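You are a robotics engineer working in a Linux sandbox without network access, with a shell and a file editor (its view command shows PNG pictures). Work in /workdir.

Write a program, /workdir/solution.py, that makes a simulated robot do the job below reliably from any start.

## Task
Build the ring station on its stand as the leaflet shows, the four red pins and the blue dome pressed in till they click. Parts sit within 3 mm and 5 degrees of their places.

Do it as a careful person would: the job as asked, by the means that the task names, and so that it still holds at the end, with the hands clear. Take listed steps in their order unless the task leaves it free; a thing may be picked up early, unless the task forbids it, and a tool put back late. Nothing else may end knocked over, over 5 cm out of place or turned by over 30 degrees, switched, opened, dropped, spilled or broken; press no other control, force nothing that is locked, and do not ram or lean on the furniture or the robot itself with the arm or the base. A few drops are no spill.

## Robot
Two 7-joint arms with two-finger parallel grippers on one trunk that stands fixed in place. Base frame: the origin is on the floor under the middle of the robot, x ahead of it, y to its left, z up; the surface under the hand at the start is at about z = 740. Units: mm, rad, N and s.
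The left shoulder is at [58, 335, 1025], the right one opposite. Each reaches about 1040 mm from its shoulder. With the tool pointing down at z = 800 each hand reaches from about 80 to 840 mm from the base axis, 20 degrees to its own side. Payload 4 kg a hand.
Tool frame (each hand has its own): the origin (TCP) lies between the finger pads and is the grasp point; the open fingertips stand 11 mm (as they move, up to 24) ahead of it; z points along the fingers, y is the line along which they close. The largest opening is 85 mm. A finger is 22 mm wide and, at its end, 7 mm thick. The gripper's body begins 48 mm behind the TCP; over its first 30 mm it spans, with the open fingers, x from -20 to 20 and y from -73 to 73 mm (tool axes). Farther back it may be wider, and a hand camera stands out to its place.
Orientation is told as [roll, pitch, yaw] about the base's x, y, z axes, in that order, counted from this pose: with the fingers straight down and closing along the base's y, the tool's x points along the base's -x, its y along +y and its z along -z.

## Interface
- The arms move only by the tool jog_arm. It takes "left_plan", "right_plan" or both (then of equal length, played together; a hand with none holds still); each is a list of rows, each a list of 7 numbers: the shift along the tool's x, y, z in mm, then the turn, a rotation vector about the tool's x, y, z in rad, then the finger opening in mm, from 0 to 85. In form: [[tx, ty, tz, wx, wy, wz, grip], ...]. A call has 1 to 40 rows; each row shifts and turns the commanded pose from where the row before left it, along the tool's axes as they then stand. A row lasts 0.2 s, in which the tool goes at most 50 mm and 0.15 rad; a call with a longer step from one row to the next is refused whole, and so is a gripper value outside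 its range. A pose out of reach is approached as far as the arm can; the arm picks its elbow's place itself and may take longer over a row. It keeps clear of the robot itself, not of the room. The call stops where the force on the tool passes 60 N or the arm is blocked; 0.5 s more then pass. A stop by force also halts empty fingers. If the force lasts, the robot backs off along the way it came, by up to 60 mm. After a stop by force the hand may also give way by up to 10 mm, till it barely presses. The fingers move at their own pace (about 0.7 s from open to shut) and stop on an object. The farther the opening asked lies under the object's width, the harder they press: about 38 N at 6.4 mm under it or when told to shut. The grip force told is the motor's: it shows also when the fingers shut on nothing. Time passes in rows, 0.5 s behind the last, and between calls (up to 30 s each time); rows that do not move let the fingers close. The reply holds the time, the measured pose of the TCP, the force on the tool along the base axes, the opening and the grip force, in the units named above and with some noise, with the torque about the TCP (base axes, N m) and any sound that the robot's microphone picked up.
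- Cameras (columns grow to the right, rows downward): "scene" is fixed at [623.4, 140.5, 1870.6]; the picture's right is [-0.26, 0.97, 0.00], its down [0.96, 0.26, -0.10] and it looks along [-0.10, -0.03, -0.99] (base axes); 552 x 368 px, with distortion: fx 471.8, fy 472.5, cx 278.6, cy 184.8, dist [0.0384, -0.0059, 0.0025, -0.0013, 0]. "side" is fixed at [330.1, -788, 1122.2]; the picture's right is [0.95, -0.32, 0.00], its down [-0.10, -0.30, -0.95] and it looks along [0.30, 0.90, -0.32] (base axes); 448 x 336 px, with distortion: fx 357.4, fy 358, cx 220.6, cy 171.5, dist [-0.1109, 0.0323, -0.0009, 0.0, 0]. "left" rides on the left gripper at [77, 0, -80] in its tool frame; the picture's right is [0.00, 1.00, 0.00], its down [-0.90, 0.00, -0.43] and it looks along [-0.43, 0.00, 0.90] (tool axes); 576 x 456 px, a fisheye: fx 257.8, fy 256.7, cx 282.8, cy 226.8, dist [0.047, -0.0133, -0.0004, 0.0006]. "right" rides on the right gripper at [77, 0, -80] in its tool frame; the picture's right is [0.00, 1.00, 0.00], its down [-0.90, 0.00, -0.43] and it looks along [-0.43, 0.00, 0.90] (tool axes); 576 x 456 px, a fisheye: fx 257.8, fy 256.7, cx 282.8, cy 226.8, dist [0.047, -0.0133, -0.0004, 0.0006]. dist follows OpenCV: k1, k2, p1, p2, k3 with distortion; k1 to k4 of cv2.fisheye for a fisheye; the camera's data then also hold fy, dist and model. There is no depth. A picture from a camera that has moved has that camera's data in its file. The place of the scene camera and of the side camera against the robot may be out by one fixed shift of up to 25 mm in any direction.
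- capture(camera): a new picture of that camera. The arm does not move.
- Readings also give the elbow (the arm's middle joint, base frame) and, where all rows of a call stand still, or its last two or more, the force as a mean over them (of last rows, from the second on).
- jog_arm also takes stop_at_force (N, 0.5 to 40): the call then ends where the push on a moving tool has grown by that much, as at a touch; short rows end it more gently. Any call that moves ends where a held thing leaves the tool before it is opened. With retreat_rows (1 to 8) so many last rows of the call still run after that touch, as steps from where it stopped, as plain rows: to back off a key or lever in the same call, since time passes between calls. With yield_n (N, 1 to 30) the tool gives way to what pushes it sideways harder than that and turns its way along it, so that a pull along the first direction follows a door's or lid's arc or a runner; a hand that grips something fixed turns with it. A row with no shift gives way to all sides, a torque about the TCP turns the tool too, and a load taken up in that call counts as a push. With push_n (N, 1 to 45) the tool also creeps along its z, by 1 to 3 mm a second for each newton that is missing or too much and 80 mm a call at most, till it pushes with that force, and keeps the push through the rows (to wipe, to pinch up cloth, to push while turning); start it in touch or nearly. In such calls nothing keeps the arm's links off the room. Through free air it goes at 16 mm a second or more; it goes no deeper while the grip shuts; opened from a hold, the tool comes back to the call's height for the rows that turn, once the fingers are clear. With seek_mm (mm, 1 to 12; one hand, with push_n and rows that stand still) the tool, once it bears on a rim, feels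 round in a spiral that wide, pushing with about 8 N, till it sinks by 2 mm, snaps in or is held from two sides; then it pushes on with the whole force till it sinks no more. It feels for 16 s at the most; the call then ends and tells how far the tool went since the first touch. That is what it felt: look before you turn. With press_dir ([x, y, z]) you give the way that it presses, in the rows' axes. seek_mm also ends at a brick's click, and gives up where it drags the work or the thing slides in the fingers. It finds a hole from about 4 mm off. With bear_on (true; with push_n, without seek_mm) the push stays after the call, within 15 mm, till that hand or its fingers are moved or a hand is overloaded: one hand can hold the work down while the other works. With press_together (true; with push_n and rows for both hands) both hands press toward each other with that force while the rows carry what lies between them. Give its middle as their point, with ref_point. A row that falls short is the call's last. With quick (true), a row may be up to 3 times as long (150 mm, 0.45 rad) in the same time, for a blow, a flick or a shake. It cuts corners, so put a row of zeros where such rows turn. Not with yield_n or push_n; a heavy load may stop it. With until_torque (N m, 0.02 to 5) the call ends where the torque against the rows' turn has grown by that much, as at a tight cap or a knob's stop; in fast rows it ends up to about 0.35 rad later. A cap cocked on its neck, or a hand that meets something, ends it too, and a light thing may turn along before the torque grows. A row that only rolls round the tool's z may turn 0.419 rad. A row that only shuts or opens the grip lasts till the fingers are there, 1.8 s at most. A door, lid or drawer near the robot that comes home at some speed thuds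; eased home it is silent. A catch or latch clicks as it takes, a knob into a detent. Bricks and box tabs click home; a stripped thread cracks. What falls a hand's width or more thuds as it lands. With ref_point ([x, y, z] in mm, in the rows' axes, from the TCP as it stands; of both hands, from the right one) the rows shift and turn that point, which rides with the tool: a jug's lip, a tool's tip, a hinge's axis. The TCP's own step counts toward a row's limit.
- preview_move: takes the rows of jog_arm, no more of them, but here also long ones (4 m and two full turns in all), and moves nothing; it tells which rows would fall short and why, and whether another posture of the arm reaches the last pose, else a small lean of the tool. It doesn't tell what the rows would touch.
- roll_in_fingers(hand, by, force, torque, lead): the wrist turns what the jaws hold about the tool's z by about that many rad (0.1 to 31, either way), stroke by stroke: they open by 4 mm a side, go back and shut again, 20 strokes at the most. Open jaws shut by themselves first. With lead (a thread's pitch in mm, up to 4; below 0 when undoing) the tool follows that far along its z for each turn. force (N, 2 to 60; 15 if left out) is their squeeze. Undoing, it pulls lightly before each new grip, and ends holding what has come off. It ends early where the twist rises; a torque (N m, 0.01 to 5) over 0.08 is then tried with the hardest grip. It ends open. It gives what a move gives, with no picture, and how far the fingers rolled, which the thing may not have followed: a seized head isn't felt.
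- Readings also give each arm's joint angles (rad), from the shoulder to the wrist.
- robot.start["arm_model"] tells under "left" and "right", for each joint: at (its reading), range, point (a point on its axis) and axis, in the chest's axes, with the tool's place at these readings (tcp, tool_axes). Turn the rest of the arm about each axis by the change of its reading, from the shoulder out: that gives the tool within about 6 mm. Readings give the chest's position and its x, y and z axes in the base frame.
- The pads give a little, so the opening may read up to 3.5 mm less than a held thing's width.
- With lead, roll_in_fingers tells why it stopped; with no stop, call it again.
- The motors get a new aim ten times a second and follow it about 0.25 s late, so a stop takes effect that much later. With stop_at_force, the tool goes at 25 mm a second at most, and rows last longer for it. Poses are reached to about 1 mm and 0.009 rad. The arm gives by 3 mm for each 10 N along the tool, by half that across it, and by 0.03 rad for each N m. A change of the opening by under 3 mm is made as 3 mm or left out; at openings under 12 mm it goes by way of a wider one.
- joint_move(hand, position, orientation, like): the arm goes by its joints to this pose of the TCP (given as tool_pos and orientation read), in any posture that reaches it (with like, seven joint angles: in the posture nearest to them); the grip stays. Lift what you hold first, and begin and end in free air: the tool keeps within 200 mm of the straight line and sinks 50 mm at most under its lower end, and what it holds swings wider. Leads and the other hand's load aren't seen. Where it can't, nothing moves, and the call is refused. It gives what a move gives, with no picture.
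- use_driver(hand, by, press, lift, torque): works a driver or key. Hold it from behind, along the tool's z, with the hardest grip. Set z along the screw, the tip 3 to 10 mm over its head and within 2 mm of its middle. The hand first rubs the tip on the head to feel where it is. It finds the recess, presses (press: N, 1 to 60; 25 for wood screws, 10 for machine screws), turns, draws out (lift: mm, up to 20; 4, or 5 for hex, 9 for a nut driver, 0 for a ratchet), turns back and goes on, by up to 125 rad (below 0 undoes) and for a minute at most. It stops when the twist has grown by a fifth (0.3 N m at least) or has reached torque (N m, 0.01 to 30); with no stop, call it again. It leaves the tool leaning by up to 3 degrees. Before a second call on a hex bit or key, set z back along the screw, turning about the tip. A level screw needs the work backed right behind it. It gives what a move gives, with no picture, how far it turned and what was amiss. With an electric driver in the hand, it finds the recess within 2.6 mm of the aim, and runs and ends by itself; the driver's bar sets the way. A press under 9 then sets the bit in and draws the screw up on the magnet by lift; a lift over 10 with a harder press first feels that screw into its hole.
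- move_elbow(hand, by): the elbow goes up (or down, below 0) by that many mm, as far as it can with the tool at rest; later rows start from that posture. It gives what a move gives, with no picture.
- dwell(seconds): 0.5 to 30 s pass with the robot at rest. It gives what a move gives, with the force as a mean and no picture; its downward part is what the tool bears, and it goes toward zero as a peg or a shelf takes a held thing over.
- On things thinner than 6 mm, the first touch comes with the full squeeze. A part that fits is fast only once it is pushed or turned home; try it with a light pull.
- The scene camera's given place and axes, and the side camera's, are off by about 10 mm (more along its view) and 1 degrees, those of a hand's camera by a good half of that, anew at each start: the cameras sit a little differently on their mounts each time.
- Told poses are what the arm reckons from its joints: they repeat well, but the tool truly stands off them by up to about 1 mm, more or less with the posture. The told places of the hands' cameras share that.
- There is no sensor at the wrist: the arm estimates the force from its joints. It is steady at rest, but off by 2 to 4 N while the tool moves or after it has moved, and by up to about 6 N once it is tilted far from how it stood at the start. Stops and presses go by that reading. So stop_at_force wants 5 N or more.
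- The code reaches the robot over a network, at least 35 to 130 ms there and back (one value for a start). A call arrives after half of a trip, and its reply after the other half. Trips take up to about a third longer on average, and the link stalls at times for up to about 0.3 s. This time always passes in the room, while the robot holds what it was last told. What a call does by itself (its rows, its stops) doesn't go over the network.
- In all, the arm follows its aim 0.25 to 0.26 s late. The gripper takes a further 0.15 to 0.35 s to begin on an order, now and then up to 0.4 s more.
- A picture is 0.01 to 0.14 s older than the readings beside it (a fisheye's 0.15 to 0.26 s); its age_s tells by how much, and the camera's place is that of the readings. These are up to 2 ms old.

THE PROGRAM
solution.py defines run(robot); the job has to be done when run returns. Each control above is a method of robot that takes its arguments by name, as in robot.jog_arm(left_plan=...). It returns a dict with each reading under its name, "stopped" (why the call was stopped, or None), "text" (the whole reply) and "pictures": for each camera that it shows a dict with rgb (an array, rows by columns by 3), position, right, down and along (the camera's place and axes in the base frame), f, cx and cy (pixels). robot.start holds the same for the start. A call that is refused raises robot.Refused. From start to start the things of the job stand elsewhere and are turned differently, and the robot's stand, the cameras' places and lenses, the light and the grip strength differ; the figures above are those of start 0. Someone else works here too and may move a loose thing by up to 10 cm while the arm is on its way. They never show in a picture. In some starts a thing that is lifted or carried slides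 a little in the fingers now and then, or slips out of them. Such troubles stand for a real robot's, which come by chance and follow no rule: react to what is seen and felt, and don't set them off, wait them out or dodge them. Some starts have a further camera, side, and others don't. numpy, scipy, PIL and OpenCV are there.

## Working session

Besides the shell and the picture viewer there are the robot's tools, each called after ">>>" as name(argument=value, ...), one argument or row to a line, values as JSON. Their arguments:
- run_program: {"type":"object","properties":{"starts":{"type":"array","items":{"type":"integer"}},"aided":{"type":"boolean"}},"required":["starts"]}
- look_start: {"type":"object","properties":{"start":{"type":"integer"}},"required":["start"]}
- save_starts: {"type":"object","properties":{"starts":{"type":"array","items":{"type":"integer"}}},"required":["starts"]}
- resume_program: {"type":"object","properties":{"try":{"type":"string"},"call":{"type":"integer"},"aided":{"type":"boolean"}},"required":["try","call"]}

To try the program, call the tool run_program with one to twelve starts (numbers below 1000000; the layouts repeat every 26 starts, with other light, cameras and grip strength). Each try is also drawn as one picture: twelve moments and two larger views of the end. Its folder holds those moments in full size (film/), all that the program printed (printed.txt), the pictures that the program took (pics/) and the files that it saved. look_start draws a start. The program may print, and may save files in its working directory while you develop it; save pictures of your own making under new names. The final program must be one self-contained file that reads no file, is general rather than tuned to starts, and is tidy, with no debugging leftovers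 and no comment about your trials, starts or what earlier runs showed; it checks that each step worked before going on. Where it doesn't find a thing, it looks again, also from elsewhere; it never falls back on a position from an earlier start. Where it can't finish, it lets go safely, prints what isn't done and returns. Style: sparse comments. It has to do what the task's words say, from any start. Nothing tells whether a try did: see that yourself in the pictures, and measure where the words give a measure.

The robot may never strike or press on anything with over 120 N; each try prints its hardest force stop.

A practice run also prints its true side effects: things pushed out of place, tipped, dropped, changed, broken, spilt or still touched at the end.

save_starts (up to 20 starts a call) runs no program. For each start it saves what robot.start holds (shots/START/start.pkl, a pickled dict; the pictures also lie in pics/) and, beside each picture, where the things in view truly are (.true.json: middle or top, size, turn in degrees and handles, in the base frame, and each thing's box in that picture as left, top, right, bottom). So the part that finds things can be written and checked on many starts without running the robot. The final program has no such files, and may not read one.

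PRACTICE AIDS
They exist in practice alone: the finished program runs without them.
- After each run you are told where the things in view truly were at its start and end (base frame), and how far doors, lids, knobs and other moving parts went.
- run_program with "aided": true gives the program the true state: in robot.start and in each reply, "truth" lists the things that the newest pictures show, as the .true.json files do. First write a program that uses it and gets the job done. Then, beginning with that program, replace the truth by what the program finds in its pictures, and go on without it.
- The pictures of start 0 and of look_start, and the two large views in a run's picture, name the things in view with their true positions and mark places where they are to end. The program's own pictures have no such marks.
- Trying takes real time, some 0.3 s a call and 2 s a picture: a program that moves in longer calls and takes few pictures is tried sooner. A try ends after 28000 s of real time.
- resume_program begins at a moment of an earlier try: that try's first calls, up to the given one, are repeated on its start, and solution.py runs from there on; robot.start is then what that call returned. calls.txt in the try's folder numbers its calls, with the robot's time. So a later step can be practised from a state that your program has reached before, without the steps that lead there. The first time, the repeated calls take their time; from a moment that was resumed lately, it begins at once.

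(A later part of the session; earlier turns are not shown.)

```bash
cd /workdir && for r in runs/01[0-8]_*; do awk -v r=${r#runs/} '/ plan /{k=$3" "$4} / hand /{h=$3} / slid /{print r,k,h,$0}' $r/log.txt; done | sed -E 's/([0-9]\.[0-9])[0-9]([],])/\1\2/g; s/, / /g; s/  +/ /g' | cut -c1-140; echo; for r in runs/01[2-8]_*; do awk -v r=${r#runs/} '/ plan /{k=$3" "$4;n=0} / hand /{n++; s=$0; gsub(/[][,]/,"",s); split(s,a," "); if (n==2 && (a[5]^2+a[7]^2>2.3 || a[9]^2>9 || a[10]^2>9)) print r,k,$0}' $r/log.txt; done | sed -E 's/([0-9]\.[0-9])[0-9]([],])/\1\2/g; s/, / /g; s/  +/ /g' | cut -c1-140
```

```text
013_start1 grey beam 0.58 130 hand 0.58 150 [-0.4 0.0 -0.8 -0.6 1.4 -1.3] slid 0.6 [-0.3 0.0 -1.0 -1.3 1.6 -1.4]
013_start1 grey beam 0.62 132 hand 0.62 150 [-0.0 0.1 -0.0 -0.7 0.1 0.0] slid 0.64 [-0.0 0.1 -0.0 -1.4 0.0 0.0]
013_start1 grey beam 0.43 163 hand 0.43 121 [0.3 -0.2 0.1 0.0 -0.6 0.4] slid 0.44 [0.5 -0.2 -0.2 -0.2 -1.9 1.3]
013_start1 grey beam 0.41 165 hand 0.41 122 [0.2 0.0 0.0 0.1 0.2 -0.2] slid 0.43 [0.7 0.1 -0.4 0.0 1.9 0.4]
013_start6 grey beam 0.66 133 hand 0.66 151 [0.4 0.0 -1.3 0.6 -0.0 1.1] slid 0.7 [0.6 -0.0 -1.9 1.5 0.0 1.0]
013_start6 grey beam 0.7 136 hand 0.7 150 [-0.0 -0.0 -0.3 0.4 0.0 -0.3] slid 0.69 [-0.0 -0.0 -0.4 0.9 0.0 -0.3]
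013_start6 grey beam 0.66 170 hand 0.66 151 [-0.1 -0.0 -0.1 -0.7 -0.6 -0.5] slid 0.67 [-0.2 0.0 -0.0 -1.7 -1.1 -0.7]
013_start6 grey beam 0.67 172 hand 0.67 149 [0.7 -0.0 -0.5 -0.2 0.0 -0.4] slid 0.69 [0.9 0.0 -0.7 -0.6 0.4 -0.5]
013_start6 grey beam 0.68 174 hand 0.68 150 [-0.1 0.0 0.2 -0.1 0.1 -0.1] slid 0.71 [-0.2 0.1 0.5 -0.4 -0.0 -0.2]
013_start6 grey beam 0.71 176 hand 0.71 151 [-0.7 0.0 0.4 -0.4 -0.4 0.4] slid 0.72 [-0.8 0.1 0.8 -0.8 -0.6 0.2]
013_start6 grey beam 0.7 178 hand 0.7 151 [0.1 -0.0 -0.0 -0.0 -0.0 -0.0] slid 0.7 [0.1 -0.0 -0.1 -0.1 -0.0 -0.0]
013_start6 grey beam 0.63 209 hand 0.63 144 [-0.9 0.1 -0.3 0.4 -0.5 0.6] slid 0.65 [-1.0 0.0 -0.3 1.2 -0.5 0.7]
013_start6 grey beam 0.67 211 hand 0.67 145 [0.1 -0.0 -0.2 0.5 0.2 0.0] slid 0.66 [0.1 -0.1 -0.2 1.0 0.2 0.0]
013_start6 grey beam 0.63 244 hand 0.63 124 [-0.3 -0.3 0.1 0.8 -1.9 0.4] slid 0.66 [-0.4 -0.5 0.3 2.4 -2.2 1.0]
013_start6 grey beam 0.64 246 hand 0.64 120 [0.0 -0.0 -0.0 0.3 -0.2 0.1] slid 0.65 [0.0 -0.2 -0.0 1.1 -0.4 0.4]
013_start6 white beam 0.86 294 hand 0.86 147 [-0.8 0.2 -0.2 -0.7 0.2 -0.1] slid 0.87 [-0.8 0.3 -0.2 -1.5 0.3 -0.3]
013_start6 white beam 0.86 296 hand 0.86 148 [-0.0 0.0 -0.0 -0.6 -0.1 -0.0] slid 0.87 [-0.0 0.1 -0.0 -1.2 -0.1 -0.1]
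013_start6 white beam 0.79 325 hand 0.79 141 [-0.0 -0.0 -0.6 1.2 0.9 1.6] slid 0.82 [-0.1 -0.2 -0.7 3.0 0.7 1.7]
013_start6 white beam 0.8 327 hand 0.8 141 [-0.0 -0.1 -0.0 0.9 -0.0 0.1] slid 0.83 [-0.0 -0.1 -0.0 1.9 -0.1 0.1]
013_start6 white beam 0.82 366 hand 0.82 114 [-0.3 0.0 -0.6 -0.4 -0.5 1.3] slid 0.84 [-0.2 0.0 -0.9 -0.3 -0.3 1.6]
013_start6 white beam 0.84 368 hand 0.84 109 [0.3 -0.1 -0.3 0.2 -4.0 -0.2] slid 0.86 [0.3 -0.2 -0.3 0.4 -5.3 -0.2]
013_start6 white beam 0.83 370 hand 0.83 111 [-0.0 -0.0 -0.0 0.1 -1.1 -0.0] slid 0.85 [-0.0 -0.1 0.1 0.5 -1.6 0.0]
013_start6 white beam 0.82 372 hand 0.82 110 [-0.0 0.0 0.0 0.1 -0.2 0.0] slid 0.83 [-0.0 -0.0 0.0 0.4 -0.2 0.1]
013_start6 white beam 0.79 408 hand 0.79 132 [-0.0 0.2 -0.6 -0.7 -0.6 -0.5] slid 0.8 [0.2 0.3 -1.0 -2.0 -0.1 -1.2]
013_start6 white beam 0.79 410 hand 0.79 131 [-0.1 0.1 0.2 -0.9 -0.3 -0.2] slid 0.82 [-0.1 0.3 0.3 -2.4 -0.2 -0.6]
014_start1 grey beam 0.58 132 hand 0.58 148 [-0.6 -0.0 -0.6 -0.0 0.9 -1.1] slid 0.59 [-0.1 -0.0 -1.0 0.1 1.7 -1.3]
014_start1 grey beam 0.6 135 hand 0.6 147 [-0.5 -0.0 -0.6 -0.0 1.0 -1.1] slid 0.6 [-0.2 -0.0 -0.9 0.0 1.5 -1.2]
014_start1 grey beam 0.44 168 hand 0.44 125 [-0.0 -0.4 0.0 -0.0 -0.3 0.5] slid 0.46 [-0.1 -0.4 0.1 0.0 -0.7 0.6]
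014_start1 grey beam 0.42 170 hand 0.42 119 [-0.0 -0.3 -0.1 0.0 -1.2 0.6] slid 0.44 [0.5 -0.2 -0.7 0.0 -0.7 2.4]
014_start1 grey beam 0.51 206 hand 0.51 144 [0.6 0.0 0.1 -0.0 -0.9 -1.0] slid 0.52 [0.7 0.1 -0.3 -0.1 -2.5 -1.6]
014_start1 grey beam 0.5 208 hand 0.5 144 [0.6 -0.0 0.2 -0.0 -0.9 -0.8] slid 0.51 [0.7 0.0 -0.0 -0.0 -1.6 -1.1]
014_start1 grey beam 0.37 249 hand 0.37 168 [0.5 -0.2 -0.1 0.2 -9.2 2.1] slid 0.62 [-0.4 0.1 2.8 0.4 -16.6 2.6]
014_start1 grey beam 0.55 252 hand 0.55 156 [0.0 0.0 0.0 0.1 -0.3 -0.1] slid 0.56 [0.0 0.0 0.0 0.3 -0.3 -0.1]
014_start1 white beam 0.84 295 hand 0.84 149 [-0.1 -0.0 0.2 0.0 -0.9 -0.1] slid 0.85 [-0.2 -0.0 0.3 0.0 -1.0 -0.2]
014_start1 white beam 0.84 298 hand 0.84 149 [-0.1 -0.0 0.2 0.0 -0.9 -0.1] slid 0.85 [-0.2 -0.0 0.3 0.0 -1.0 -0.2]
014_start1 white beam 0.85 301 hand 0.85 149 [-0.1 -0.0 0.2 0.0 -0.9 -0.1] slid 0.85 [-0.2 -0.0 0.3 0.0 -1.0 -0.2]
014_start1 white beam 0.75 332 hand 0.75 149 [0.0 0.3 -1.6 -0.0 0.6 -0.2] slid 0.76 [0.2 0.3 -1.9 0.0 0.8 -0.1]
014_start1 white beam 0.74 335 hand 0.74 150 [0.0 0.3 -1.6 0.0 0.3 -0.1] slid 0.75 [0.1 0.3 -1.9 0.0 0.6 -0.0]
014_start1 white beam 0.84 362 hand 0.84 126 [0.1 0.0 -0.4 -0.0 -0.3 1.6] slid 0.84 [0.1 0.0 -0.6 -0.0 -0.2 1.7]
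014_start1 white beam 0.82 364 hand 0.82 126 [0.1 0.0 -0.4 -0.0 -0.4 1.5] slid 0.82 [0.1 -0.0 -0.5 -0.0 -0.5 1.6]
014_start1 white beam 0.58 398 hand 0.58 45 [-1.0 -0.6 -1.3 -0.1 -1.0 1.2] slid 0.64 [-0.0 -0.9 -2.4 -0.0 -1.9 2.0]
014_start1 white beam 0.6 400 hand 0.6 45 [-0.7 -0.6 -1.5 -0.2 -1.1 1.3] slid 0.66 [1.0 -0.7 -3.8 0.0 -4.9 1.7]
014_start1 red pin 0.64 441 hand 0.64 106 [-0.0 0.1 0.4 0.0 -1.3 -0.1] slid 0.76 [-1.8 0.3 3.7 -0.0 6.3 -0.6]
014_start1 red pin 0.65 444 hand 0.65 104 [-0.9 0.1 0.3 -0.0 -3.3 -0.0] slid 0.75 [-2.7 0.2 2.2 -0.1 -12.6 0.4]
014_start1 red pin 0.73 446 hand 0.73 88 [0.0 0.0 -0.0 0.0 -0.0 -0.0] slid 0.75 [0.1 0.0 -0.9 -0.0 -10.1 0.5]
014_start1 red pin 0.77 449 hand 0.77 88 [0.0 0.0 -0.0 0.0 0.0 -0.2] slid 0.78 [0.1 0.0 0.0 0.0 1.5 -0.6]
014_start1 red pin 0.77 460 hand 0.77 88 [0.0 -0.0 0.0 0.0 0.0 -0.1] slid 0.78 [0.2 -0.0 -0.9 0.0 -9.9 0.3]
014_start1 red pin 0.75 462 hand 0.75 88 [0.0 -0.0 -0.0 0.0 0.0 -0.0] slid 0.78 [0.1 -0.0 -0.8 0.0 -10.0 0.3]
014_start1 red pin 0.76 473 hand 0.76 88 [-0.0 -0.0 0.0 0.0 -0.0 -0.1] slid 0.78 [-0.1 -0.0 -0.6 0.0 -10.0 0.1]
014_start1 red pin 0.76 476 hand 0.76 87 [-0.0 -0.0 -0.0 0.0 -0.0 -0.3] slid 0.77 [0.2 -0.0 -0.9 0.0 -9.8 -0.4]
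014_start1 red pin 0.72 534 hand 0.72 69 [-1.5 -0.1 -0.3 0.0 -0.6 -0.1] slid 0.77 [-4.3 -0.0 1.7 0.2 -9.3 -0.9]
014_start1 red pin 0.73 536 hand 0.73 69 [-1.5 -0.1 -0.2 0.0 -0.6 -0.2] slid 0.78 [-4.6 -0.0 1.9 0.2 -10.3 -1.0]
014_start1 red pin 0.69 602 hand 0.69 65 [-1.8 0.2 -1.1 -0.0 1.4 0.2] slid 0.75 [0.3 0.2 1.9 -0.0 30.6 1.7]
014_start1 red pin 0.77 604 hand 0.77 65 [-1.8 0.3 -1.1 -0.0 1.0 0.0] slid 0.76 [0.2 0.2 2.0 -0.1 30.8 2.1]
014_start1 red pin 0.67 668 hand 0.67 106 [-1.2 0.3 0.1 -0.1 -2.7 0.6] slid 0.75 [-2.7 0.4 2.6 -0.0 2.4 1.1]
014_start1 red pin 0.7 671 hand 0.7 107 [-0.8 0.0 0.3 -0.0 -3.6 0.1] slid 0.8 [-2.3 0.1 2.0 -0.0 -9.0 0.7]
014_start1 red pin 0.7 674 hand 0.7 107 [0.1 0.0 -0.0 0.0 0.2 -0.3] slid 0.74 [0.2 0.0 -0.1 -0.0 1.5 -1.0]
014_start1 red pin 0.75 685 hand 0.75 104 [-0.1 -0.1 0.0 0.1 0.0 -0.9] slid 0.8 [-0.6 0.0 -0.1 0.0 -10.3 -2.1]
014_start1 red pin 0.74 688 hand 0.74 104 [-0.1 -0.2 0.0 0.2 -0.0 -1.0] slid 0.78 [-0.3 -0.0 -0.4 0.1 -10.4 -2.3]
014_start1 red pin 0.73 699 hand 0.73 106 [0.1 -0.2 -0.0 0.2 0.4 -1.1] slid 0.76 [0.0 -0.0 -0.8 0.1 -10.6 -2.4]
014_start1 red pin 0.74 701 hand 0.74 106 [0.0 -0.2 -0.0 0.2 0.4 -1.1] slid 0.77 [-0.0 -0.0 -0.7 0.1 -10.4 -2.4]
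014_start1 red pin 0.74 704 hand 0.74 106 [0.0 -0.2 -0.0 0.2 0.4 -1.1] slid 0.78 [-0.3 -0.0 -0.4 0.1 -10.6 -2.4]
014_start1 red pin 0.74 707 hand 0.74 106 [0.0 -0.2 -0.0 0.2 0.3 -1.1] slid 0.77 [-0.2 -0.0 -0.6 0.1 -10.6 -2.6]
014_start1 red pin 0.73 766 hand 0.73 70 [-1.6 -0.0 -0.2 -0.0 0.1 -0.3] slid 0.82 [-4.2 -0.0 1.6 0.0 -7.1 -0.5]
014_start1 red pin 0.68 769 hand 0.68 67 [0.7 0.0 -0.1 0.0 2.7 0.1] slid 0.8 [2.0 0.0 -0.9 -0.0 8.4 -0.3]
014_start1 red pin 0.74 772 hand 0.74 67 [-0.1 0.0 0.0 -0.0 -0.4 -0.2] slid 0.79 [-0.5 0.0 -0.2 -0.0 -5.4 -0.7]
014_start13 grey beam 0.69 166 hand 0.69 151 [0.0 0.0 0.3 -0.1 -0.6 -0.6] slid 0.7 [-0.0 0.0 0.6 -0.2 -0.8 -0.8]
014_start13 grey beam 0.68 169 hand 0.68 151 [0.0 -0.0 0.2 -0.1 -0.8 -0.5] slid 0.69 [-0.0 0.0 0.6 -0.2 -1.1 -0.8]
014_start13 grey beam 0.64 213 hand 0.64 153 [-0.7 0.3 0.4 0.1 -1.0 0.1] slid 0.65 [-1.0 0.3 0.8 0.2 -1.5 0.2]
014_start13 grey beam 0.6 215 hand 0.6 154 [-0.3 0.3 -0.0 0.1 -1.2 0.3] slid 0.65 [-0.5 0.3 0.2 0.2 -1.6 0.4]
014_start13 grey beam 0.54 246 hand 0.54 116 [1.0 0.1 0.1 -0.0 -0.5 -0.1] slid 0.56 [1.0 0.1 0.2 -0.0 -0.7 -0.1]
014_start13 grey beam 0.56 249 hand 0.56 113 [0.9 0.1 0.1 0.0 -0.4 -0.2] slid 0.56 [1.0 0.1 0.0 -0.0 -0.8 -0.3]
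014_start6 grey beam 0.61 137 hand 0.61 148 [-0.5 0.1 3.0 -0.0 -0.4 0.9] slid 0.72 [-1.2 0.0 4.9 -0.3 -2.5 0.0]
014_start6 grey beam 0.67 140 hand 0.67 149 [0.0 0.0 0.0 -0.1 0.1 -0.0] slid 0.68 [0.1 0.0 -0.0 -0.2 0.1 -0.0]
014_start6 grey beam 0.66 164 hand 0.66 151 [1.1 0.2 -1.6 0.1 0.7 1.1] slid 0.67 [1.4 0.1 -2.2 0.3 1.2 1.0]
014_start6 grey beam 0.68 166 hand 0.68 151 [1.0 0.2 -1.6 0.2 0.7 1.0] slid 0.69 [1.5 0.2 -2.4 0.3 1.2 0.9]
014_start6 grey beam 0.65 203 hand 0.65 151 [-1.3 0.0 1.0 0.1 -0.8 -0.5] slid 0.67 [-1.5 0.0 1.4 0.1 -1.3 -0.5]
014_start6 grey beam 0.66 206 hand 0.66 151 [-0.9 0.0 0.7 0.1 -0.6 -0.5] slid 0.66 [-1.3 0.0 1.1 0.1 -1.0 -0.5]
014_start6 grey beam 0.67 243 hand 0.67 164 [-0.0 0.2 1.0 -0.1 7.3 1.2] slid 0.67 [-0.1 0.2 1.3 -0.1 7.3 1.5]
014_start6 grey beam 0.67 245 hand 0.67 163 [-0.0 0.3 0.8 -0.1 7.4 0.8] slid 0.69 [-0.1 0.3 1.3 -0.2 7.3 1.3]
014_start6 white beam 0.81 278 hand 0.81 152 [0.2 0.1 -0.1 -0.1 -0.1 -0.8] slid 0.82 [0.2 0.1 -0.1 -0.3 -0.1 -0.8]
014_start6 white beam 0.81 280 hand 0.81 152 [0.3 0.1 -0.2 -0.1 -0.3 -0.8] slid 0.82 [0.3 0.1 -0.2 -0.3 -0.3 -0.9]
014_start6 white beam 0.77 318 hand 0.77 134 [-0.6 0.0 -0.4 0.2 -0.0 0.2] slid 0.77 [-0.5 0.0 -0.5 0.3 0.0 0.2]
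014_start6 white beam 0.78 320 hand 0.78 137 [-0.5 0.0 -0.4 0.1 -0.0 0.3] slid 0.79 [-0.5 -0.0 -0.4 0.3 0.0 0.4]
014_start6 white beam 0.79 354 hand 0.79 134 [-0.2 0.2 0.2 -0.2 -1.3 -0.9] slid 0.81 [-0.4 0.2 0.4 -0.4 -1.8 -1.0]
014_start6 white beam 0.78 357 hand 0.78 134 [-0.2 0.2 0.2 -0.1 -1.1 -1.0] slid 0.81 [-0.4 0.2 0.5 -0.3 -1.6 -1.0]
014_start6 white beam 0.76 385 hand 0.76 110 [0.0 0.0 -0.3 -0.0 -1.3 1.1] slid 0.77 [0.1 0.0 -0.6 -0.1 -1.0 1.4]
014_start6 white beam 0.79 388 hand 0.79 110 [-0.0 0.0 -0.3 -0.0 -1.2 1.4] slid 0.78 [-0.0 -0.0 -0.6 0.0 -1.7 1.6]
014_start6 red pin 0.66 430 hand 0.66 103 [-1.1 0.0 -0.5 -0.0 -0.5 -0.0] slid 0.72 [-3.6 0.0 2.5 -0.0 -11.4 0.2]
014_start6 red pin 0.67 433 hand 0.67 103 [-1.2 0.0 -0.2 -0.0 -1.1 0.0] slid 0.74 [-2.6 0.0 2.3 -0.0 0.8 0.2]
014_start6 red pin 0.7 436 hand 0.7 105 [-0.1 0.0 -0.0 0.0 -0.9 -0.1] slid 0.72 [-1.8 0.0 1.7 -0.0 -5.7 -0.2]
014_start6 red pin 0.68 446 hand 0.68 105 [-0.2 -0.1 -0.0 0.0 -1.3 -0.6] slid 0.7 [0.2 -0.0 -0.8 0.0 -5.7 -1.5]
014_start6 red pin 0.67 449 hand 0.67 105 [-0.1 -0.1 -0.1 0.0 -1.0 -0.5] slid 0.7 [-1.8 -0.0 1.0 0.0 -12.8 -1.2]
014_start6 red pin 0.68 459 hand 0.68 105 [-0.2 -0.1 -0.2 0.1 -0.9 -0.7] slid 0.74 [0.9 -0.0 -2.4 0.0 -2.4 -1.9]
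014_start6 red pin 0.68 462 hand 0.68 105 [-0.1 -0.1 -0.2 0.0 -0.8 -0.6] slid 0.71 [1.2 -0.0 -2.7 0.0 -2.5 -1.5]
014_start6 red pin 0.68 512 hand 0.68 105 [0.1 0.0 0.1 -0.0 -0.3 0.0] slid 0.75 [-0.7 0.0 1.7 -0.0 1.6 0.1]
014_start6 red pin 0.67 514 hand 0.67 105 [0.2 0.0 0.0 -0.0 -0.2 0.1] slid 0.75 [-0.4 0.0 1.1 -0.0 3.1 0.1]
014_start6 red pin 0.69 517 hand 0.69 105 [-0.0 0.0 0.1 0.0 -1.3 -0.0] slid 0.76 [-0.7 0.0 1.5 -0.0 -0.4 -0.4]
014_start6 red pin 0.68 581 hand 0.68 117 [-0.4 0.1 0.5 -0.0 -0.2 0.0] slid 0.72 [-1.3 0.1 1.8 -0.0 -3.5 0.2]
014_start6 red pin 0.68 618 hand 0.68 64 [-1.8 0.1 -0.7 -0.0 4.5 -0.2] slid 0.85 [0.1 0.0 1.9 0.0 31.4 0.6]
014_start6 red pin 0.76 669 hand 0.76 108 [-0.6 0.1 0.3 -0.0 -2.0 0.5] slid 0.79 [-2.9 0.2 2.8 -0.0 -8.3 1.2]
014_start6 red pin 0.77 672 hand 0.77 108 [-0.6 0.1 0.3 -0.0 -2.2 0.5] slid 0.8 [-1.6 0.1 1.9 -0.0 1.2 1.1]
014_start6 red pin 0.73 720 hand 0.73 105 [-1.5 -0.0 -0.1 -0.0 -2.1 0.1] slid 0.78 [-2.7 0.0 1.1 -0.0 -4.9 0.2]
014_start6 red pin 0.77 752 hand 0.77 101 [-0.7 0.1 -0.0 -0.1 0.7 0.4] slid 0.81 [-1.6 0.0 1.1 -0.0 3.5 1.2]
014_start6 red pin 0.77 755 hand 0.77 101 [-0.7 0.1 -0.1 -0.0 1.0 0.3] slid 0.81 [-1.7 0.1 1.2 -0.0 4.5 0.8]
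014_start6 red pin 0.7 812 hand 0.7 106 [-0.3 0.1 -0.1 -0.0 -0.9 -0.1] slid 0.75 [0.1 0.1 -0.7 -0.0 -3.9 -0.3]
014_start6 red pin 0.68 815 hand 0.68 107 [-0.2 0.1 -0.2 -0.0 -0.8 -0.0] slid 0.72 [0.4 0.1 -1.2 -0.0 -4.0 -0.1]
014_start6 spoke cross 0.78 877 hand 0.78 368 [0.6 0.0 -0.5 -0.2 0.0 -0.2] slid 0.79 [0.6 0.0 -0.5 -0.2 -0.0 -0.2]
014_start6 spoke cross 0.78 880 hand 0.78 368 [0.6 0.0 -0.4 -0.2 0.1 -0.2] slid 0.78 [0.6 0.0 -0.5 -0.2 0.0 -0.2]
014_start6 drum left 0.74 908 hand 0.74 246 [0.1 0.0 0.5 -0.2 1.7 0.0] slid 0.74 [0.1 0.0 0.6 -0.3 1.9 1.1]
015_start17 grey beam 0.67 144 hand 0.67 142 [-0.0 0.1 0.1 -0.1 -1.0 -0.3] slid 0.68 [-0.1 0.1 0.3 -0.3 -1.2 -0.4]
015_start17 grey beam 0.69 146 hand 0.69 143 [-0.1 0.1 0.1 -0.2 -0.9 -0.3] slid 0.71 [-0.1 0.1 0.4 -0.4 -1.1 -0.5]
015_start17 grey beam 0.7 179 hand 0.7 141 [-0.0 0.3 0.5 0.1 -0.3 0.3] slid 0.71 [-0.2 0.3 0.7 0.2 -0.4 0.4]
015_start17 grey beam 0.73 182 hand 0.73 141 [-0.1 0.3 0.4 0.1 -0.4 0.3] slid 0.74 [-0.2 0.3 0.6 0.2 -0.5 0.4]
015_start17 grey beam 0.65 219 hand 0.65 140 [-0.1 0.2 1.1 0.1 -0.2 0.7] slid 0.64 [-0.5 0.2 1.7 0.2 -0.9 0.8]
015_start17 grey beam 0.67 222 hand 0.67 141 [-0.0 0.2 0.9 0.1 -0.0 0.7] slid 0.68 [-0.3 0.2 1.4 0.2 -0.4 0.8]
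015_start17 grey beam 0.67 258 hand 0.67 162 [-1.0 0.4 0.5 0.0 -0.7 1.7] slid 0.68 [-1.1 0.4 0.9 -0.0 -1.0 2.0]
015_start17 grey beam 0.66 260 hand 0.66 162 [-1.0 0.4 0.5 0.0 -0.8 1.7] slid 0.68 [-1.2 0.4 0.9 -0.0 -1.1 2.0]
015_start17 white beam 0.79 302 hand 0.79 134 [-0.9 -0.0 0.0 -0.0 0.1 -0.5] slid 0.8 [-1.0 -0.0 0.1 0.0 -0.0 -0.5]
015_start17 white beam 0.79 304 hand 0.79 133 [-1.0 -0.1 0.0 0.0 0.0 -0.4] slid 0.8 [-1.1 -0.1 0.2 0.0 -0.2 -0.5]
015_start17 white beam 0.82 332 hand 0.82 148 [-0.1 0.2 0.6 -0.0 -0.6 -0.3] slid 0.82 [-0.3 0.2 0.8 -0.1 -0.8 -0.4]
015_start17 white beam 0.82 335 hand 0.82 148 [-0.1 0.2 0.5 -0.0 -0.6 -0.2] slid 0.82 [-0.2 0.2 0.7 -0.1 -0.8 -0.4]
015_start17 white beam 0.8 370 hand 0.8 155 [0.5 0.1 3.8 -0.0 0.4 -0.5] slid 0.86 [0.2 0.2 4.8 -0.0 -0.0 -0.2]
015_start17 white beam 0.8 372 hand 0.8 155 [0.5 0.1 3.8 -0.0 0.4 -0.5] slid 0.86 [0.2 0.2 4.8 -0.0 -0.1 -0.1]
015_start17 white beam 0.77 412 hand 0.77 126 [-0.5 0.1 0.1 0.1 -0.7 3.3] slid 0.81 [-0.5 -0.1 0.4 0.0 -0.7 4.0]
015_start17 white beam 0.78 414 hand 0.78 126 [-0.5 0.1 0.1 0.1 -0.8 3.3] slid 0.81 [-0.6 -0.1 0.5 0.1 -0.7 4.0]
015_start17 red pin 0.73 452 hand 0.73 78 [-1.1 0.0 -0.2 -0.0 -0.7 0.0] slid 0.8 [0.0 -0.1 4.8 0.0 30.8 0.3]
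015_start17 red pin 0.73 504 hand 0.73 75 [-0.2 0.0 -0.3 0.0 0.4 0.0] slid 0.83 [1.7 -0.0 3.5 0.0 31.6 0.7]
< truncated lines 129-132 >
...and 0.68 76 [-1.6 0.1 0.1 -0.0 -0.0 -0.2] slid 0.81 [-0.9 -0.1 6.1 0.1 33.0 -0.0]
015_start25 grey beam 0.72 140 hand 0.72 146 [-1.0 0.0 0.4 -0.2 -0.7 0.4] slid 0.72 [-1.1 0.0 0.5 -0.4 -0.9 0.3]
015_start25 grey beam 0.7 143 hand 0.7 145 [-1.0 0.0 0.3 -0.1 -0.7 0.3] slid 0.71 [-1.2 0.0 0.7 -0.3 -1.2 0.3]
015_start25 grey beam 0.67 173 hand 0.67 146 [-0.8 -0.1 0.4 -0.1 -0.7 0.8] slid 0.68 [-1.5 -0.1 1.2 -0.5 -2.0 0.8]
015_start25 grey beam 0.68 176 hand 0.68 147 [-0.3 -0.2 0.1 -0.3 -1.0 0.4] slid 0.69 [-0.3 -0.2 0.0 -0.5 -1.2 0.4]
015_start25 grey beam 0.67 178 hand 0.67 147 [-0.7 -0.1 0.4 -0.1 -0.7 0.7] slid 0.68 [-0.4 -0.2 0.1 -0.5 -1.4 0.4]
015_start25 grey beam 0.68 181 hand 0.68 147 [-0.3 -0.2 0.0 -0.3 -1.0 0.4] slid 0.69 [-0.4 -0.2 0.2 -0.5 -1.1 0.4]
015_start25 grey beam 0.7 210 hand 0.7 143 [-0.2 0.0 -0.1 0.0 -0.0 0.1] slid 0.7 [-0.2 0.0 -0.2 0.1 0.0 0.1]
015_start25 grey beam 0.69 212 hand 0.69 142 [-0.2 0.0 -0.3 0.0 -0.0 0.0] slid 0.69 [-0.1 0.0 -0.4 0.0 0.0 0.0]
015_start25 grey beam 0.6 243 hand 0.6 139 [-0.8 0.0 -1.0 0.0 0.4 1.4] slid 0.61 [0.0 0.0 -2.2 0.0 1.5 1.5]
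015_start25 grey beam 0.62 245 hand 0.62 143 [-0.7 0.0 -1.2 0.1 0.7 1.5] slid 0.66 [0.1 -0.0 -2.2 0.1 1.6 1.7]
015_start25 white beam 0.68 275 hand 0.68 146 [0.2 0.0 -0.4 0.0 0.8 0.6] slid 0.69 [0.3 0.0 -0.6 0.2 1.0 0.8]
015_start25 white beam 0.68 278 hand 0.68 145 [0.2 0.1 -0.4 0.0 0.4 0.4] slid 0.68 [0.2 0.1 -0.5 -0.0 0.5 0.4]
015_start25 white beam 0.85 310 hand 0.85 132 [0.2 -0.1 -0.1 0.0 -0.4 0.3] slid 0.86 [0.3 -0.1 -0.1 0.0 -0.4 0.4]
015_start25 white beam 0.86 312 hand 0.86 132 [0.2 -0.1 -0.1 0.0 -0.6 0.3] slid 0.87 [0.3 -0.1 -0.2 0.0 -0.6 0.4]
015_start25 white beam 0.82 339 hand 0.82 131 [-0.3 -0.1 0.3 0.0 -1.4 0.2] slid 0.83 [-0.5 -0.1 0.6 0.1 -1.8 0.2]
015_start25 white beam 0.82 341 hand 0.82 131 [-0.3 -0.1 0.3 0.0 -1.4 0.1] slid 0.83 [-0.5 -0.1 0.5 0.1 -1.7 0.2]
015_start25 white beam 0.71 380 hand 0.71 144 [-0.3 -0.2 0.3 0.0 0.6 -0.0] slid 0.72 [-0.5 -0.2 0.4 0.1 0.4 -0.0]
015_start25 white beam 0.73 382 hand 0.73 144 [-0.3 -0.2 0.2 0.1 0.7 -0.2] slid 0.73 [-0.3 -0.2 0.2 0.2 0.6 -0.2]
015_start25 red pin 0.78 412 hand 0.78 69 [-0.3 0.0 -0.6 0.0 0.7 0.2] slid 0.8 [0.5 -0.1 -1.6 0.0 1.7 0.8]
015_start25 red pin 0.78 415 hand 0.78 69 [-0.4 0.0 -0.5 -0.0 0.3 -0.0] slid 0.8 [1.7 0.0 2.5 0.0 29.2 0.3]
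015_start25 red pin 0.62 479 hand 0.62 115 [-1.0 -0.0 0.6 -0.0 -1.1 -0.6] slid 0.7 [-2.7 0.2 2.8 -0.0 -8.5 -0.3]
015_start25 red pin 0.85 524 hand 0.85 104 [-0.7 0.0 -0.1 -0.0 -1.3 0.2] slid 0.86 [-0.5 0.0 -0.4 -0.0 -3.2 0.6]
015_start25 red pin 0.85 527 hand 0.85 104 [-0.8 0.0 -0.0 -0.0 -1.4 0.2] slid 0.86 [-1.2 0.0 0.6 0.0 0.0 0.5]
015_start25 red pin 0.6 595 hand 0.6 116 [-0.7 0.1 0.4 0.1 0.1 -2.0] slid 0.62 [-3.7 0.4 4.3 0.0 5.2 -3.1]
015_start25 red pin 0.66 635 hand 0.66 70 [-1.5 0.0 -0.4 0.0 0.3 0.2] slid 0.68 [-1.8 -0.0 -0.0 0.0 0.4 1.2]
015_start25 red pin 0.7 638 hand 0.7 70 [-1.5 0.0 -0.3 0.0 0.4 0.1] slid 0.73 [-1.9 -0.0 0.1 0.0 0.7 1.3]
015_start25 red pin 0.61 707 hand 0.61 111 [-1.5 -0.0 0.4 0.0 2.2 -0.9] slid 0.62 [-2.5 0.0 1.5 0.0 2.2 -1.3]
015_start25 red pin 0.71 745 hand 0.71 67 [-1.3 0.1 -0.8 0.0 0.4 0.3] slid 0.75 [0.6 0.2 2.9 -0.0 32.0 1.8]
015_start25 red pin 0.74 748 hand 0.74 66 [-1.3 0.1 -0.8 0.0 0.5 0.3] slid 0.75 [0.6 0.2 3.0 -0.0 32.3 1.9]
015_start25 red pin 0.74 751 hand 0.74 66 [-1.4 0.2 -0.7 -0.0 0.5 0.0] slid 0.74 [0.6 0.1 2.9 -0.1 31.8 1.7]
015_start25 spoke cross 0.8 816 hand 0.8 373 [-0.5 0.0 -0.3 0.3 0.1 0.1] slid 0.8 [-0.5 0.0 -0.4 0.3 0.1 0.2]
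015_start25 spoke cross 0.8 818 hand 0.8 373 [-0.5 0.0 -0.3 0.2 0.1 0.1] slid 0.81 [-0.5 0.0 -0.3 0.3 0.1 0.1]
015_start25 drum left 0.77 847 hand 0.77 238 [-0.2 -0.0 0.2 -0.1 1.5 0.0] slid 0.79 [-0.2 -0.0 0.2 -0.3 1.6 0.4]
015_start25 drum left 0.72 850 hand 0.72 239 [-0.2 0.0 0.1 -0.1 1.4 0.0] slid 0.74 [-0.2 0.0 0.1 -0.2 1.6 0.6]
015_start25 blue dome 0.84 884 hand 0.84 67 [-0.5 0.1 -0.7 0.0 0.0 -0.0] slid 0.85 [-0.0 0.1 -1.4 0.0 1.0 0.0]
015_start25 blue dome 0.8 887 hand 0.8 67 [-0.5 0.1 -0.8 -0.0 -0.8 0.1] slid 0.83 [-0.4 0.2 -1.0 -0.0 -1.3 1.4]
015_start3 grey beam 0.7 132 hand 0.7 140 [-1.1 0.2 -0.6 -0.0 -1.1 1.0] slid 0.71 [-1.1 0.2 -0.8 0.0 -1.1 1.2]
015_start3 grey beam 0.69 135 hand 0.69 140 [-1.1 0.2 -0.6 -0.0 -0.9 1.0] slid 0.71 [-1.1 0.2 -0.7 -0.0 -1.1 1.1]
015_start3 grey beam 0.62 162 hand 0.62 144 [0.1 0.2 0.7 0.2 -1.1 0.7] slid 0.63 [0.0 0.2 1.0 0.4 -1.4 0.8]
015_start3 grey beam 0.67 165 hand 0.67 144 [0.1 0.2 0.8 0.2 -1.1 0.7] slid 0.67 [0.0 0.2 1.1 0.4 -1.5 0.8]
015_start3 grey beam 0.55 200 hand 0.55 134 [-0.6 0.3 0.2 0.0 0.1 -1.2] slid 0.57 [-0.6 0.3 0.4 -0.1 0.2 -1.1]
015_start3 grey beam 0.58 203 hand 0.58 132 [-0.3 0.3 -0.1 -0.0 0.3 -1.6] slid 0.58 [-0.1 0.3 -0.5 -0.1 0.9 -1.9]
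015_start3 grey beam 0.65 242 hand 0.65 144 [0.3 0.2 -0.9 0.1 1.2 0.7] slid 0.66 [0.5 0.1 -1.1 0.2 1.5 0.7]
015_start3 grey beam 0.68 245 hand 0.68 144 [0.3 0.1 -0.7 0.1 1.3 0.8] slid 0.69 [0.4 0.1 -1.1 0.2 1.3 0.8]
015_start3 grey beam 0.67 248 hand 0.67 145 [0.3 0.0 -0.8 0.1 1.4 0.9] slid 0.69 [0.5 0.0 -1.0 0.2 1.7 1.0]
015_start3 white beam 0.78 281 hand 0.78 148 [0.7 0.1 -0.9 -0.2 1.7 -1.4] slid 0.79 [0.8 0.2 -1.2 -0.3 2.1 -1.4]
015_start3 white beam 0.78 284 hand 0.78 147 [0.7 0.1 -1.0 -0.2 1.6 -1.4] slid 0.8 [0.8 0.2 -1.3 -0.3 2.0 -1.4]
015_start3 white beam 0.78 286 hand 0.78 147 [0.7 0.1 -1.0 -0.2 1.5 -1.5] slid 0.79 [0.9 0.2 -1.3 -0.3 1.9 -1.5]
015_start3 white beam 0.79 311 hand 0.79 131 [0.0 0.0 -0.8 0.2 0.1 0.1] slid 0.81 [0.1 0.0 -1.0 0.4 0.1 0.1]
015_start3 white beam 0.79 314 hand 0.79 131 [0.0 0.0 -0.9 0.2 -0.0 0.2] slid 0.81 [0.1 0.0 -1.1 0.4 -0.0 0.1]
015_start3 white beam 0.77 351 hand 0.77 131 [-0.3 -0.0 0.1 0.2 -0.2 0.1] slid 0.78 [-0.4 -0.1 0.2 0.4 -0.2 0.2]
015_start3 white beam 0.78 354 hand 0.78 131 [-0.2 -0.1 0.0 0.1 0.1 0.1] slid 0.78 [-0.3 -0.1 0.0 0.3 0.1 0.1]
015_start3 white beam 0.79 393 hand 0.79 142 [-0.8 0.1 -0.6 -0.0 -0.3 1.4] slid 0.81 [-0.8 0.1 -0.7 -0.1 -0.3 1.5]
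015_start3 white beam 0.8 395 hand 0.8 143 [-0.8 0.1 -0.6 -0.1 -0.3 1.6] slid 0.8 [-0.8 0.1 -0.6 -0.2 -0.3 1.7]
015_start3 red pin 0.77 435 hand 0.77 106 [-0.4 0.1 0.1 -0.0 -1.7 0.3] slid 0.82 [-1.3 0.0 1.8 0.0 2.2 0.8]
015_start3 red pin 0.76 438 hand 0.76 106 [-0.4 0.1 0.1 -0.0 -1.5 0.3] slid 0.82 [-3.3 -0.0 3.0 0.0 -9.2 0.1]
015_start3 red pin 0.69 502 hand 0.69 105 [-1.3 0.0 0.2 -0.0 0.0 -0.8] slid 0.77 [-3.1 -0.0 2.1 0.0 -1.3 -1.3]
015_start3 red pin 0.79 532 hand 0.79 70 [-0.7 0.0 -0.7 0.0 0.5 0.1] slid 0.83 [1.2 -0.0 2.3 0.0 28.9 0.2]
015_start3 red pin 0.79 534 hand 0.79 70 [-0.7 0.0 -0.7 0.0 0.8 0.3] slid 0.83 [1.4 0.0 2.2 0.1 29.4 0.1]
015_start3 red pin 0.67 670 hand 0.67 64 [-1.5 0.2 -0.5 -0.0 4.2 0.2] slid 0.85 [0.1 0.1 3.0 -0.0 33.4 1.6]
015_start3 red pin 0.7 720 hand 0.7 72 [-1.9 0.1 -0.5 0.0 -0.0 0.7] slid 0.81 [-0.6 0.1 5.2 -0.1 34.2 2.0]
015_start3 red pin 0.75 775 hand 0.75 70 [-1.3 0.2 -0.6 0.0 0.2 0.4] slid 0.78 [0.1 0.1 4.6 -0.0 34.0 1.5]
015_start3 red pin 0.78 778 hand 0.78 70 [-1.3 0.2 -0.6 0.0 0.0 0.2] slid 0.8 [-1.1 0.2 -0.9 -0.0 0.1 0.6]
015_start3 red pin 0.77 846 hand 0.77 69 [-1.8 0.1 -0.5 -0.0 0.4 0.1] slid 0.79 [-0.6 0.1 4.8 0.0 32.6 1.0]
015_start3 red pin 0.75 849 hand 0.75 69 [-1.8 0.1 -0.5 -0.0 0.3 0.1] slid 0.8 [-0.5 0.1 5.1 -0.0 34.4 1.1]
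015_start3 spoke cross 0.84 910 hand 0.84 331 [0.9 0.1 -0.4 -0.0 0.4 -0.5] slid 0.85 [0.9 0.1 -0.5 -0.1 0.4 -0.5]
015_start3 spoke cross 0.83 913 hand 0.83 271 [0.9 0.1 -0.7 -0.0 -0.4 -0.3] slid 0.84 [0.9 0.1 -0.8 -0.0 -0.5 -0.4]
015_start9 grey beam 0.64 130 hand 0.64 147 [-0.5 0.0 0.1 -0.0 -1.2 -0.6] slid 0.65 [-0.6 0.0 0.2 -0.1 -1.6 -0.7]
015_start9 grey beam 0.68 132 hand 0.68 145 [-0.4 -0.0 -0.2 -0.0 -1.1 -0.6] slid 0.69 [-0.3 -0.0 -0.3 -0.1 -1.1 -0.6]
015_start9 grey beam 0.65 163 hand 0.65 144 [0.2 0.1 0.5 0.0 -0.4 -0.9] slid 0.67 [0.1 0.1 0.8 -0.0 -0.5 -1.1]
015_start9 grey beam 0.67 165 hand 0.67 144 [0.3 0.0 0.4 0.0 -0.5 -0.8] slid 0.67 [0.2 0.1 0.6 -0.0 -0.6 -1.0]
015_start9 grey beam 0.64 204 hand 0.64 138 [-0.1 0.3 0.2 0.0 -1.2 1.3] slid 0.66 [-0.1 0.3 0.3 0.0 -1.5 1.3]
015_start9 grey beam 0.69 206 hand 0.69 137 [-0.1 0.2 0.2 0.0 -1.1 1.2] slid 0.71 [-0.2 0.2 0.3 0.0 -1.3 1.3]
015_start9 grey beam 0.7 209 hand 0.7 137 [0.2 0.3 -0.1 -0.0 -0.7 1.3] slid 0.69 [0.2 0.3 -0.2 -0.0 -0.8 1.3]
015_start9 grey beam 0.57 245 hand 0.57 117 [-0.2 0.3 0.7 0.0 0.1 -0.2] slid 0.58 [-0.3 0.3 0.9 0.0 0.0 -0.3]
015_start9 grey beam 0.57 247 hand 0.57 114 [-0.1 0.3 0.7 0.0 0.2 -0.2] slid 0.59 [-0.2 0.2 0.9 0.0 0.3 -0.2]
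015_start9 white beam 0.79 277 hand 0.79 141 [-1.0 0.2 0.1 0.0 -0.8 1.0] slid 0.8 [-1.1 0.2 0.1 0.0 -0.9 1.1]
015_start9 white beam 0.79 280 hand 0.79 139 [-1.0 0.2 0.1 -0.0 -0.7 0.9] slid 0.79 [-1.0 0.2 0.0 0.0 -0.9 1.0]
015_start9 white beam 0.78 282 hand 0.78 141 [-1.0 0.2 0.2 0.0 -0.7 0.8] slid 0.79 [-1.2 0.2 0.4 -0.0 -0.9 0.9]
015_start9 white beam 0.81 311 hand 0.81 138 [0.1 0.1 -1.0 -0.0 2.6 0.9] slid 0.82 [0.3 0.1 -1.2 -0.0 2.9 0.9]
015_start9 white beam 0.82 313 hand 0.82 139 [0.1 0.2 -1.0 -0.0 2.5 0.9] slid 0.82 [0.2 0.1 -1.2 -0.0 2.9 0.9]
015_start9 white beam 0.81 347 hand 0.81 143 [-0.9 -0.0 0.4 0.0 -1.1 -0.0] slid 0.82 [-1.1 -0.0 0.7 0.2 -1.4 0.0]
015_start9 white beam 0.79 350 hand 0.79 145 [-0.9 -0.1 0.4 0.0 -0.9 -0.0] slid 0.8 [-1.1 -0.0 0.6 0.1 -1.2 0.0]
015_start9 white beam 0.79 352 hand 0.79 144 [-0.6 -0.0 0.2 0.0 -0.8 0.1] slid 0.79 [-0.8 -0.0 0.4 0.1 -1.1 0.1]
015_start9 white beam 0.73 376 hand 0.73 109 [0.0 0.0 0.1 -0.0 -0.4 0.7] slid 0.76 [-0.0 0.0 0.2 0.0 -0.9 0.8]
015_start9 white beam 0.79 379 hand 0.79 108 [-0.0 -0.0 0.2 -0.0 -1.3 0.8] slid 0.8 [-0.2 -0.0 0.4 -0.0 -2.0 0.9]
015_start9 red pin 0.65 413 hand 0.65 128 [-1.5 0.0 0.3 -0.0 -0.4 -0.3] slid 0.75 [-3.5 0.2 2.8 -0.0 -3.4 0.0]
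015_start9 red pin 0.77 449 hand 0.77 74 [-1.0 0.3 -0.3 -0.0 -0.9 0.0] slid 0.84 [-3.0 0.0 1.1 -0.2 -6.7 1.4]
015_start9 red pin 0.72 526 hand 0.72 79 [-0.4 0.3 -0.6 -0.0 0.5 0.3] slid 0.85 [-1.4 0.1 -0.1 -0.4 -3.1 2.4]
015_start9 red pin 0.76 572 hand 0.76 75 [-0.6 0.3 -0.7 -0.0 -0.0 0.3] slid 0.83 [1.3 0.1 2.9 -0.0 29.9 2.5]
015_start9 red pin 0.59 650 hand 0.59 77 [-1.1 0.2 0.1 -0.0 -0.4 -0.0] slid 0.81 [-4.1 0.0 2.3 -0.1 -9.0 0.9]
015_start9 red pin 0.81 701 hand 0.81 69 [-0.4 0.1 -0.3 0.0 -0.7 0.2] slid 0.81 [-0.2 0.1 -0.6 -0.0 -1.1 0.5]
015_start9 red pin 0.84 703 hand 0.84 65 [-0.3 0.1 -0.3 0.0 -0.3 0.2] slid 0.82 [0.0 0.1 -0.8 -0.0 -0.3 0.6]
018_start101 blue dome 0.65 919 slid 0.73 [0.7 0.1 -0.7 0.0 8.0 0.3] apart 2.32
018_start102 blue dome 0.72 931 slid 0.82 [0.1 -0.1 1.5 0.0 6.7 0.3] apart 1.54
018_start103 blue dome 0.68 890 slid 0.77 [-3.9 0.5 -2.2 0.1 -44.5 -5.7] apart 11.32
018_start103 blue dome 0.74 893 slid 0.91 [2.7 0.3 -0.9 0.1 18.5 -1.6] apart 5.74
018_start103 blue dome 0.72 1020 slid 0.78 [1.0 0.0 4.5 0.0 10.6 -0.0] apart 3.67
018_start104 grey beam 0.68 243 slid 0.75 [-1.7 -0.6 0.8 -0.0 0.9 1.9] apart 0.95
018_start104 blue dome 0.62 1040 slid 0.7 [-0.9 0.2 2.8 -0.0 4.9 -0.2] apart 1.77
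018_start104 blue dome 0.57 1042 slid 0.67 [0.1 -0.0 0.7 0.0 -2.0 0.7] apart 0.75
018_start105 white beam 0.72 399 slid 0.79 [-2.1 0.1 -0.6 -0.1 -2.3 0.2] apart 2.19
018_start105 blue dome 0.6 1001 slid 0.66 [-0.2 0.1 0.6 -0.0 4.2 0.0] apart 1.22
018_start105 blue dome 0.63 1003 slid 0.68 [-0.5 0.1 1.4 -0.1 6.9 0.0] apart 1.9
018_start106 white beam 0.69 394 slid 0.76 [-1.6 1.0 2.4 -0.0 3.4 -2.7] apart 0.89
018_start107 blue dome 0.6 958 slid 0.75 [-0.6 0.0 2.6 -0.0 6.7 0.2] apart 2.07
018_start108 grey beam 0.52 241 slid 0.57 [-0.1 1.2 -1.8 0.1 -0.1 -3.7] apart 1.42
018_start108 grey beam 0.52 244 slid 0.6 [7.1 0.6 14.6 -0.0 46.5 -2.2] apart 40.62
018_start108 grey beam 0.33 247 slid 0.74 [-8.7 0.4 -15.6 0.0 -48.0 -1.3] apart 42.64

013_start6 white beam 368 hand 0.84 109 [0.3 -0.1 -0.3 0.2 -4.0 -0.2] slid 0.86 [0.3 -0.2 -0.3 0.4 -5.3 -0.2]
014_start1 white beam 335 hand 0.74 150 [0.0 0.3 -1.6 0.0 0.3 -0.1] slid 0.75 [0.1 0.3 -1.9 0.0 0.6 -0.0]
014_start1 white beam 400 hand 0.6 45 [-0.7 -0.6 -1.5 -0.2 -1.1 1.3] slid 0.66 [1.0 -0.7 -3.8 0.0 -4.9 1.7]
014_start1 red pin 444 hand 0.65 104 [-0.9 0.1 0.3 -0.0 -3.3 -0.0] slid 0.75 [-2.7 0.2 2.2 -0.1 -12.6 0.4]
014_start1 red pin 536 hand 0.73 69 [-1.5 -0.1 -0.2 0.0 -0.6 -0.2] slid 0.78 [-4.6 -0.0 1.9 0.2 -10.3 -1.0]
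014_start1 red pin 604 hand 0.77 65 [-1.8 0.3 -1.1 -0.0 1.0 0.0] slid 0.76 [0.2 0.2 2.0 -0.1 30.8 2.1]
014_start1 red pin 671 hand 0.7 107 [-0.8 0.0 0.3 -0.0 -3.6 0.1] slid 0.8 [-2.3 0.1 2.0 -0.0 -9.0 0.7]
014_start6 grey beam 166 hand 0.68 151 [1.0 0.2 -1.6 0.2 0.7 1.0] slid 0.69 [1.5 0.2 -2.4 0.3 1.2 0.9]
014_start6 grey beam 245 hand 0.67 163 [-0.0 0.3 0.8 -0.1 7.4 0.8] slid 0.69 [-0.1 0.3 1.3 -0.2 7.3 1.3]
015_start17 white beam 372 hand 0.8 155 [0.5 0.1 3.8 -0.0 0.4 -0.5] slid 0.86 [0.2 0.2 4.8 -0.0 -0.1 -0.1]
015_start17 white beam 414 hand 0.78 126 [-0.5 0.1 0.1 0.1 -0.8 3.3] slid 0.81 [-0.6 -0.1 0.5 0.1 -0.7 4.0]
015_start25 red pin 638 hand 0.7 70 [-1.5 0.0 -0.3 0.0 0.4 0.1] slid 0.73 [-1.9 -0.0 0.1 0.0 0.7 1.3]
015_start25 red pin 748 hand 0.74 66 [-1.3 0.1 -0.8 0.0 0.5 0.3] slid 0.75 [0.6 0.2 3.0 -0.0 32.3 1.9]
015_start3 red pin 849 hand 0.75 69 [-1.8 0.1 -0.5 -0.0 0.3 0.1] slid 0.8 [-0.5 0.1 5.1 -0.0 34.4 1.1]
018_start101 grey beam 203 hand 0.56 138 [-0.5 0.3 0.2 -0.2 6.1 1.6]
018_start101 white beam 360 hand 0.82 130 [0.6 0.1 -1.4 0.0 0.7 0.9]
018_start101 red pin 742 hand 0.69 70 [-1.6 0.1 0.0 -0.0 -0.3 0.0]
018_start103 blue dome 1022 hand 0.8 72 [1.8 0.1 1.5 -0.0 0.1 0.0]
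018_start104 grey beam 206 hand 0.69 146 [1.0 0.0 -1.1 0.2 0.0 0.9]
018_start104 white beam 272 hand 0.8 138 [-1.0 -0.2 -1.1 -0.0 0.0 -0.9]
018_start104 red pin 465 hand 0.63 55 [-1.7 -0.0 -0.4 -0.0 -0.4 -0.1]
018_start104 red pin 703 hand 0.74 73 [-1.6 -0.0 -0.2 -0.0 0.7 -0.2]
018_start104 drum left 998 hand 0.72 237 [0.0 -0.0 -0.8 0.1 3.2 -0.1]
018_start105 red pin 614 hand 0.76 71 [-1.5 0.1 -0.4 -0.0 -1.3 0.1]
018_start106 grey beam 239 hand 0.64 171 [0.4 -0.3 -1.2 0.0 -4.3 -0.6]
018_start108 grey beam 208 hand 0.61 164 [-0.5 0.8 2.0 -0.1 -4.3 1.7]
018_start108 grey beam 244 hand 0.52 75 [-1.3 0.7 -1.1 0.0 -1.7 -2.3]
018_start108 white beam 351 hand 0.84 99 [-2.3 0.2 0.0 -0.0 -3.0 0.3]awk: fatal: cannot open file `runs/010_start7/log.txt' for reading: No such file or directory
awk: fatal: cannot open file `runs/011_start0/log.txt' for reading: No such file or directory
awk: fatal: cannot open file `runs/012_start13/log.txt' for reading: No such file or directory
awk: fatal: cannot open file `runs/012_start18/log.txt' for reading: No such file or directory
awk: fatal: cannot open file `runs/012_start2/log.txt' for reading: No such file or directory
awk: fatal: cannot open file `runs/012_start21/log.txt' for reading: No such file or directory
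awk: fatal: cannot open file `runs/012_start23/log.txt' for reading: No such file or directory
awk: fatal: cannot open file `runs/012_start4/log.txt' for reading: No such file or directory
awk: fatal: cannot open file `runs/012_start8/log.txt' for reading: No such file or directory
awk: fatal: cannot open file `runs/012_start13/log.txt' for reading: No such file or directory
awk: fatal: cannot open file `runs/012_start18/log.txt' for reading: No such file or directory
awk: fatal: cannot open file `runs/012_start2/log.txt' for reading: No such file or directory
awk: fatal: cannot open file `runs/012_start21/log.txt' for reading: No such file or directory
awk: fatal: cannot open file `runs/012_start23/log.txt' for reading: No such file or directory
awk: fatal: cannot open file `runs/012_start4/log.txt' for reading: No such file or directory
awk: fatal: cannot open file `runs/012_start8/log.txt' for reading: No such file or directory
```

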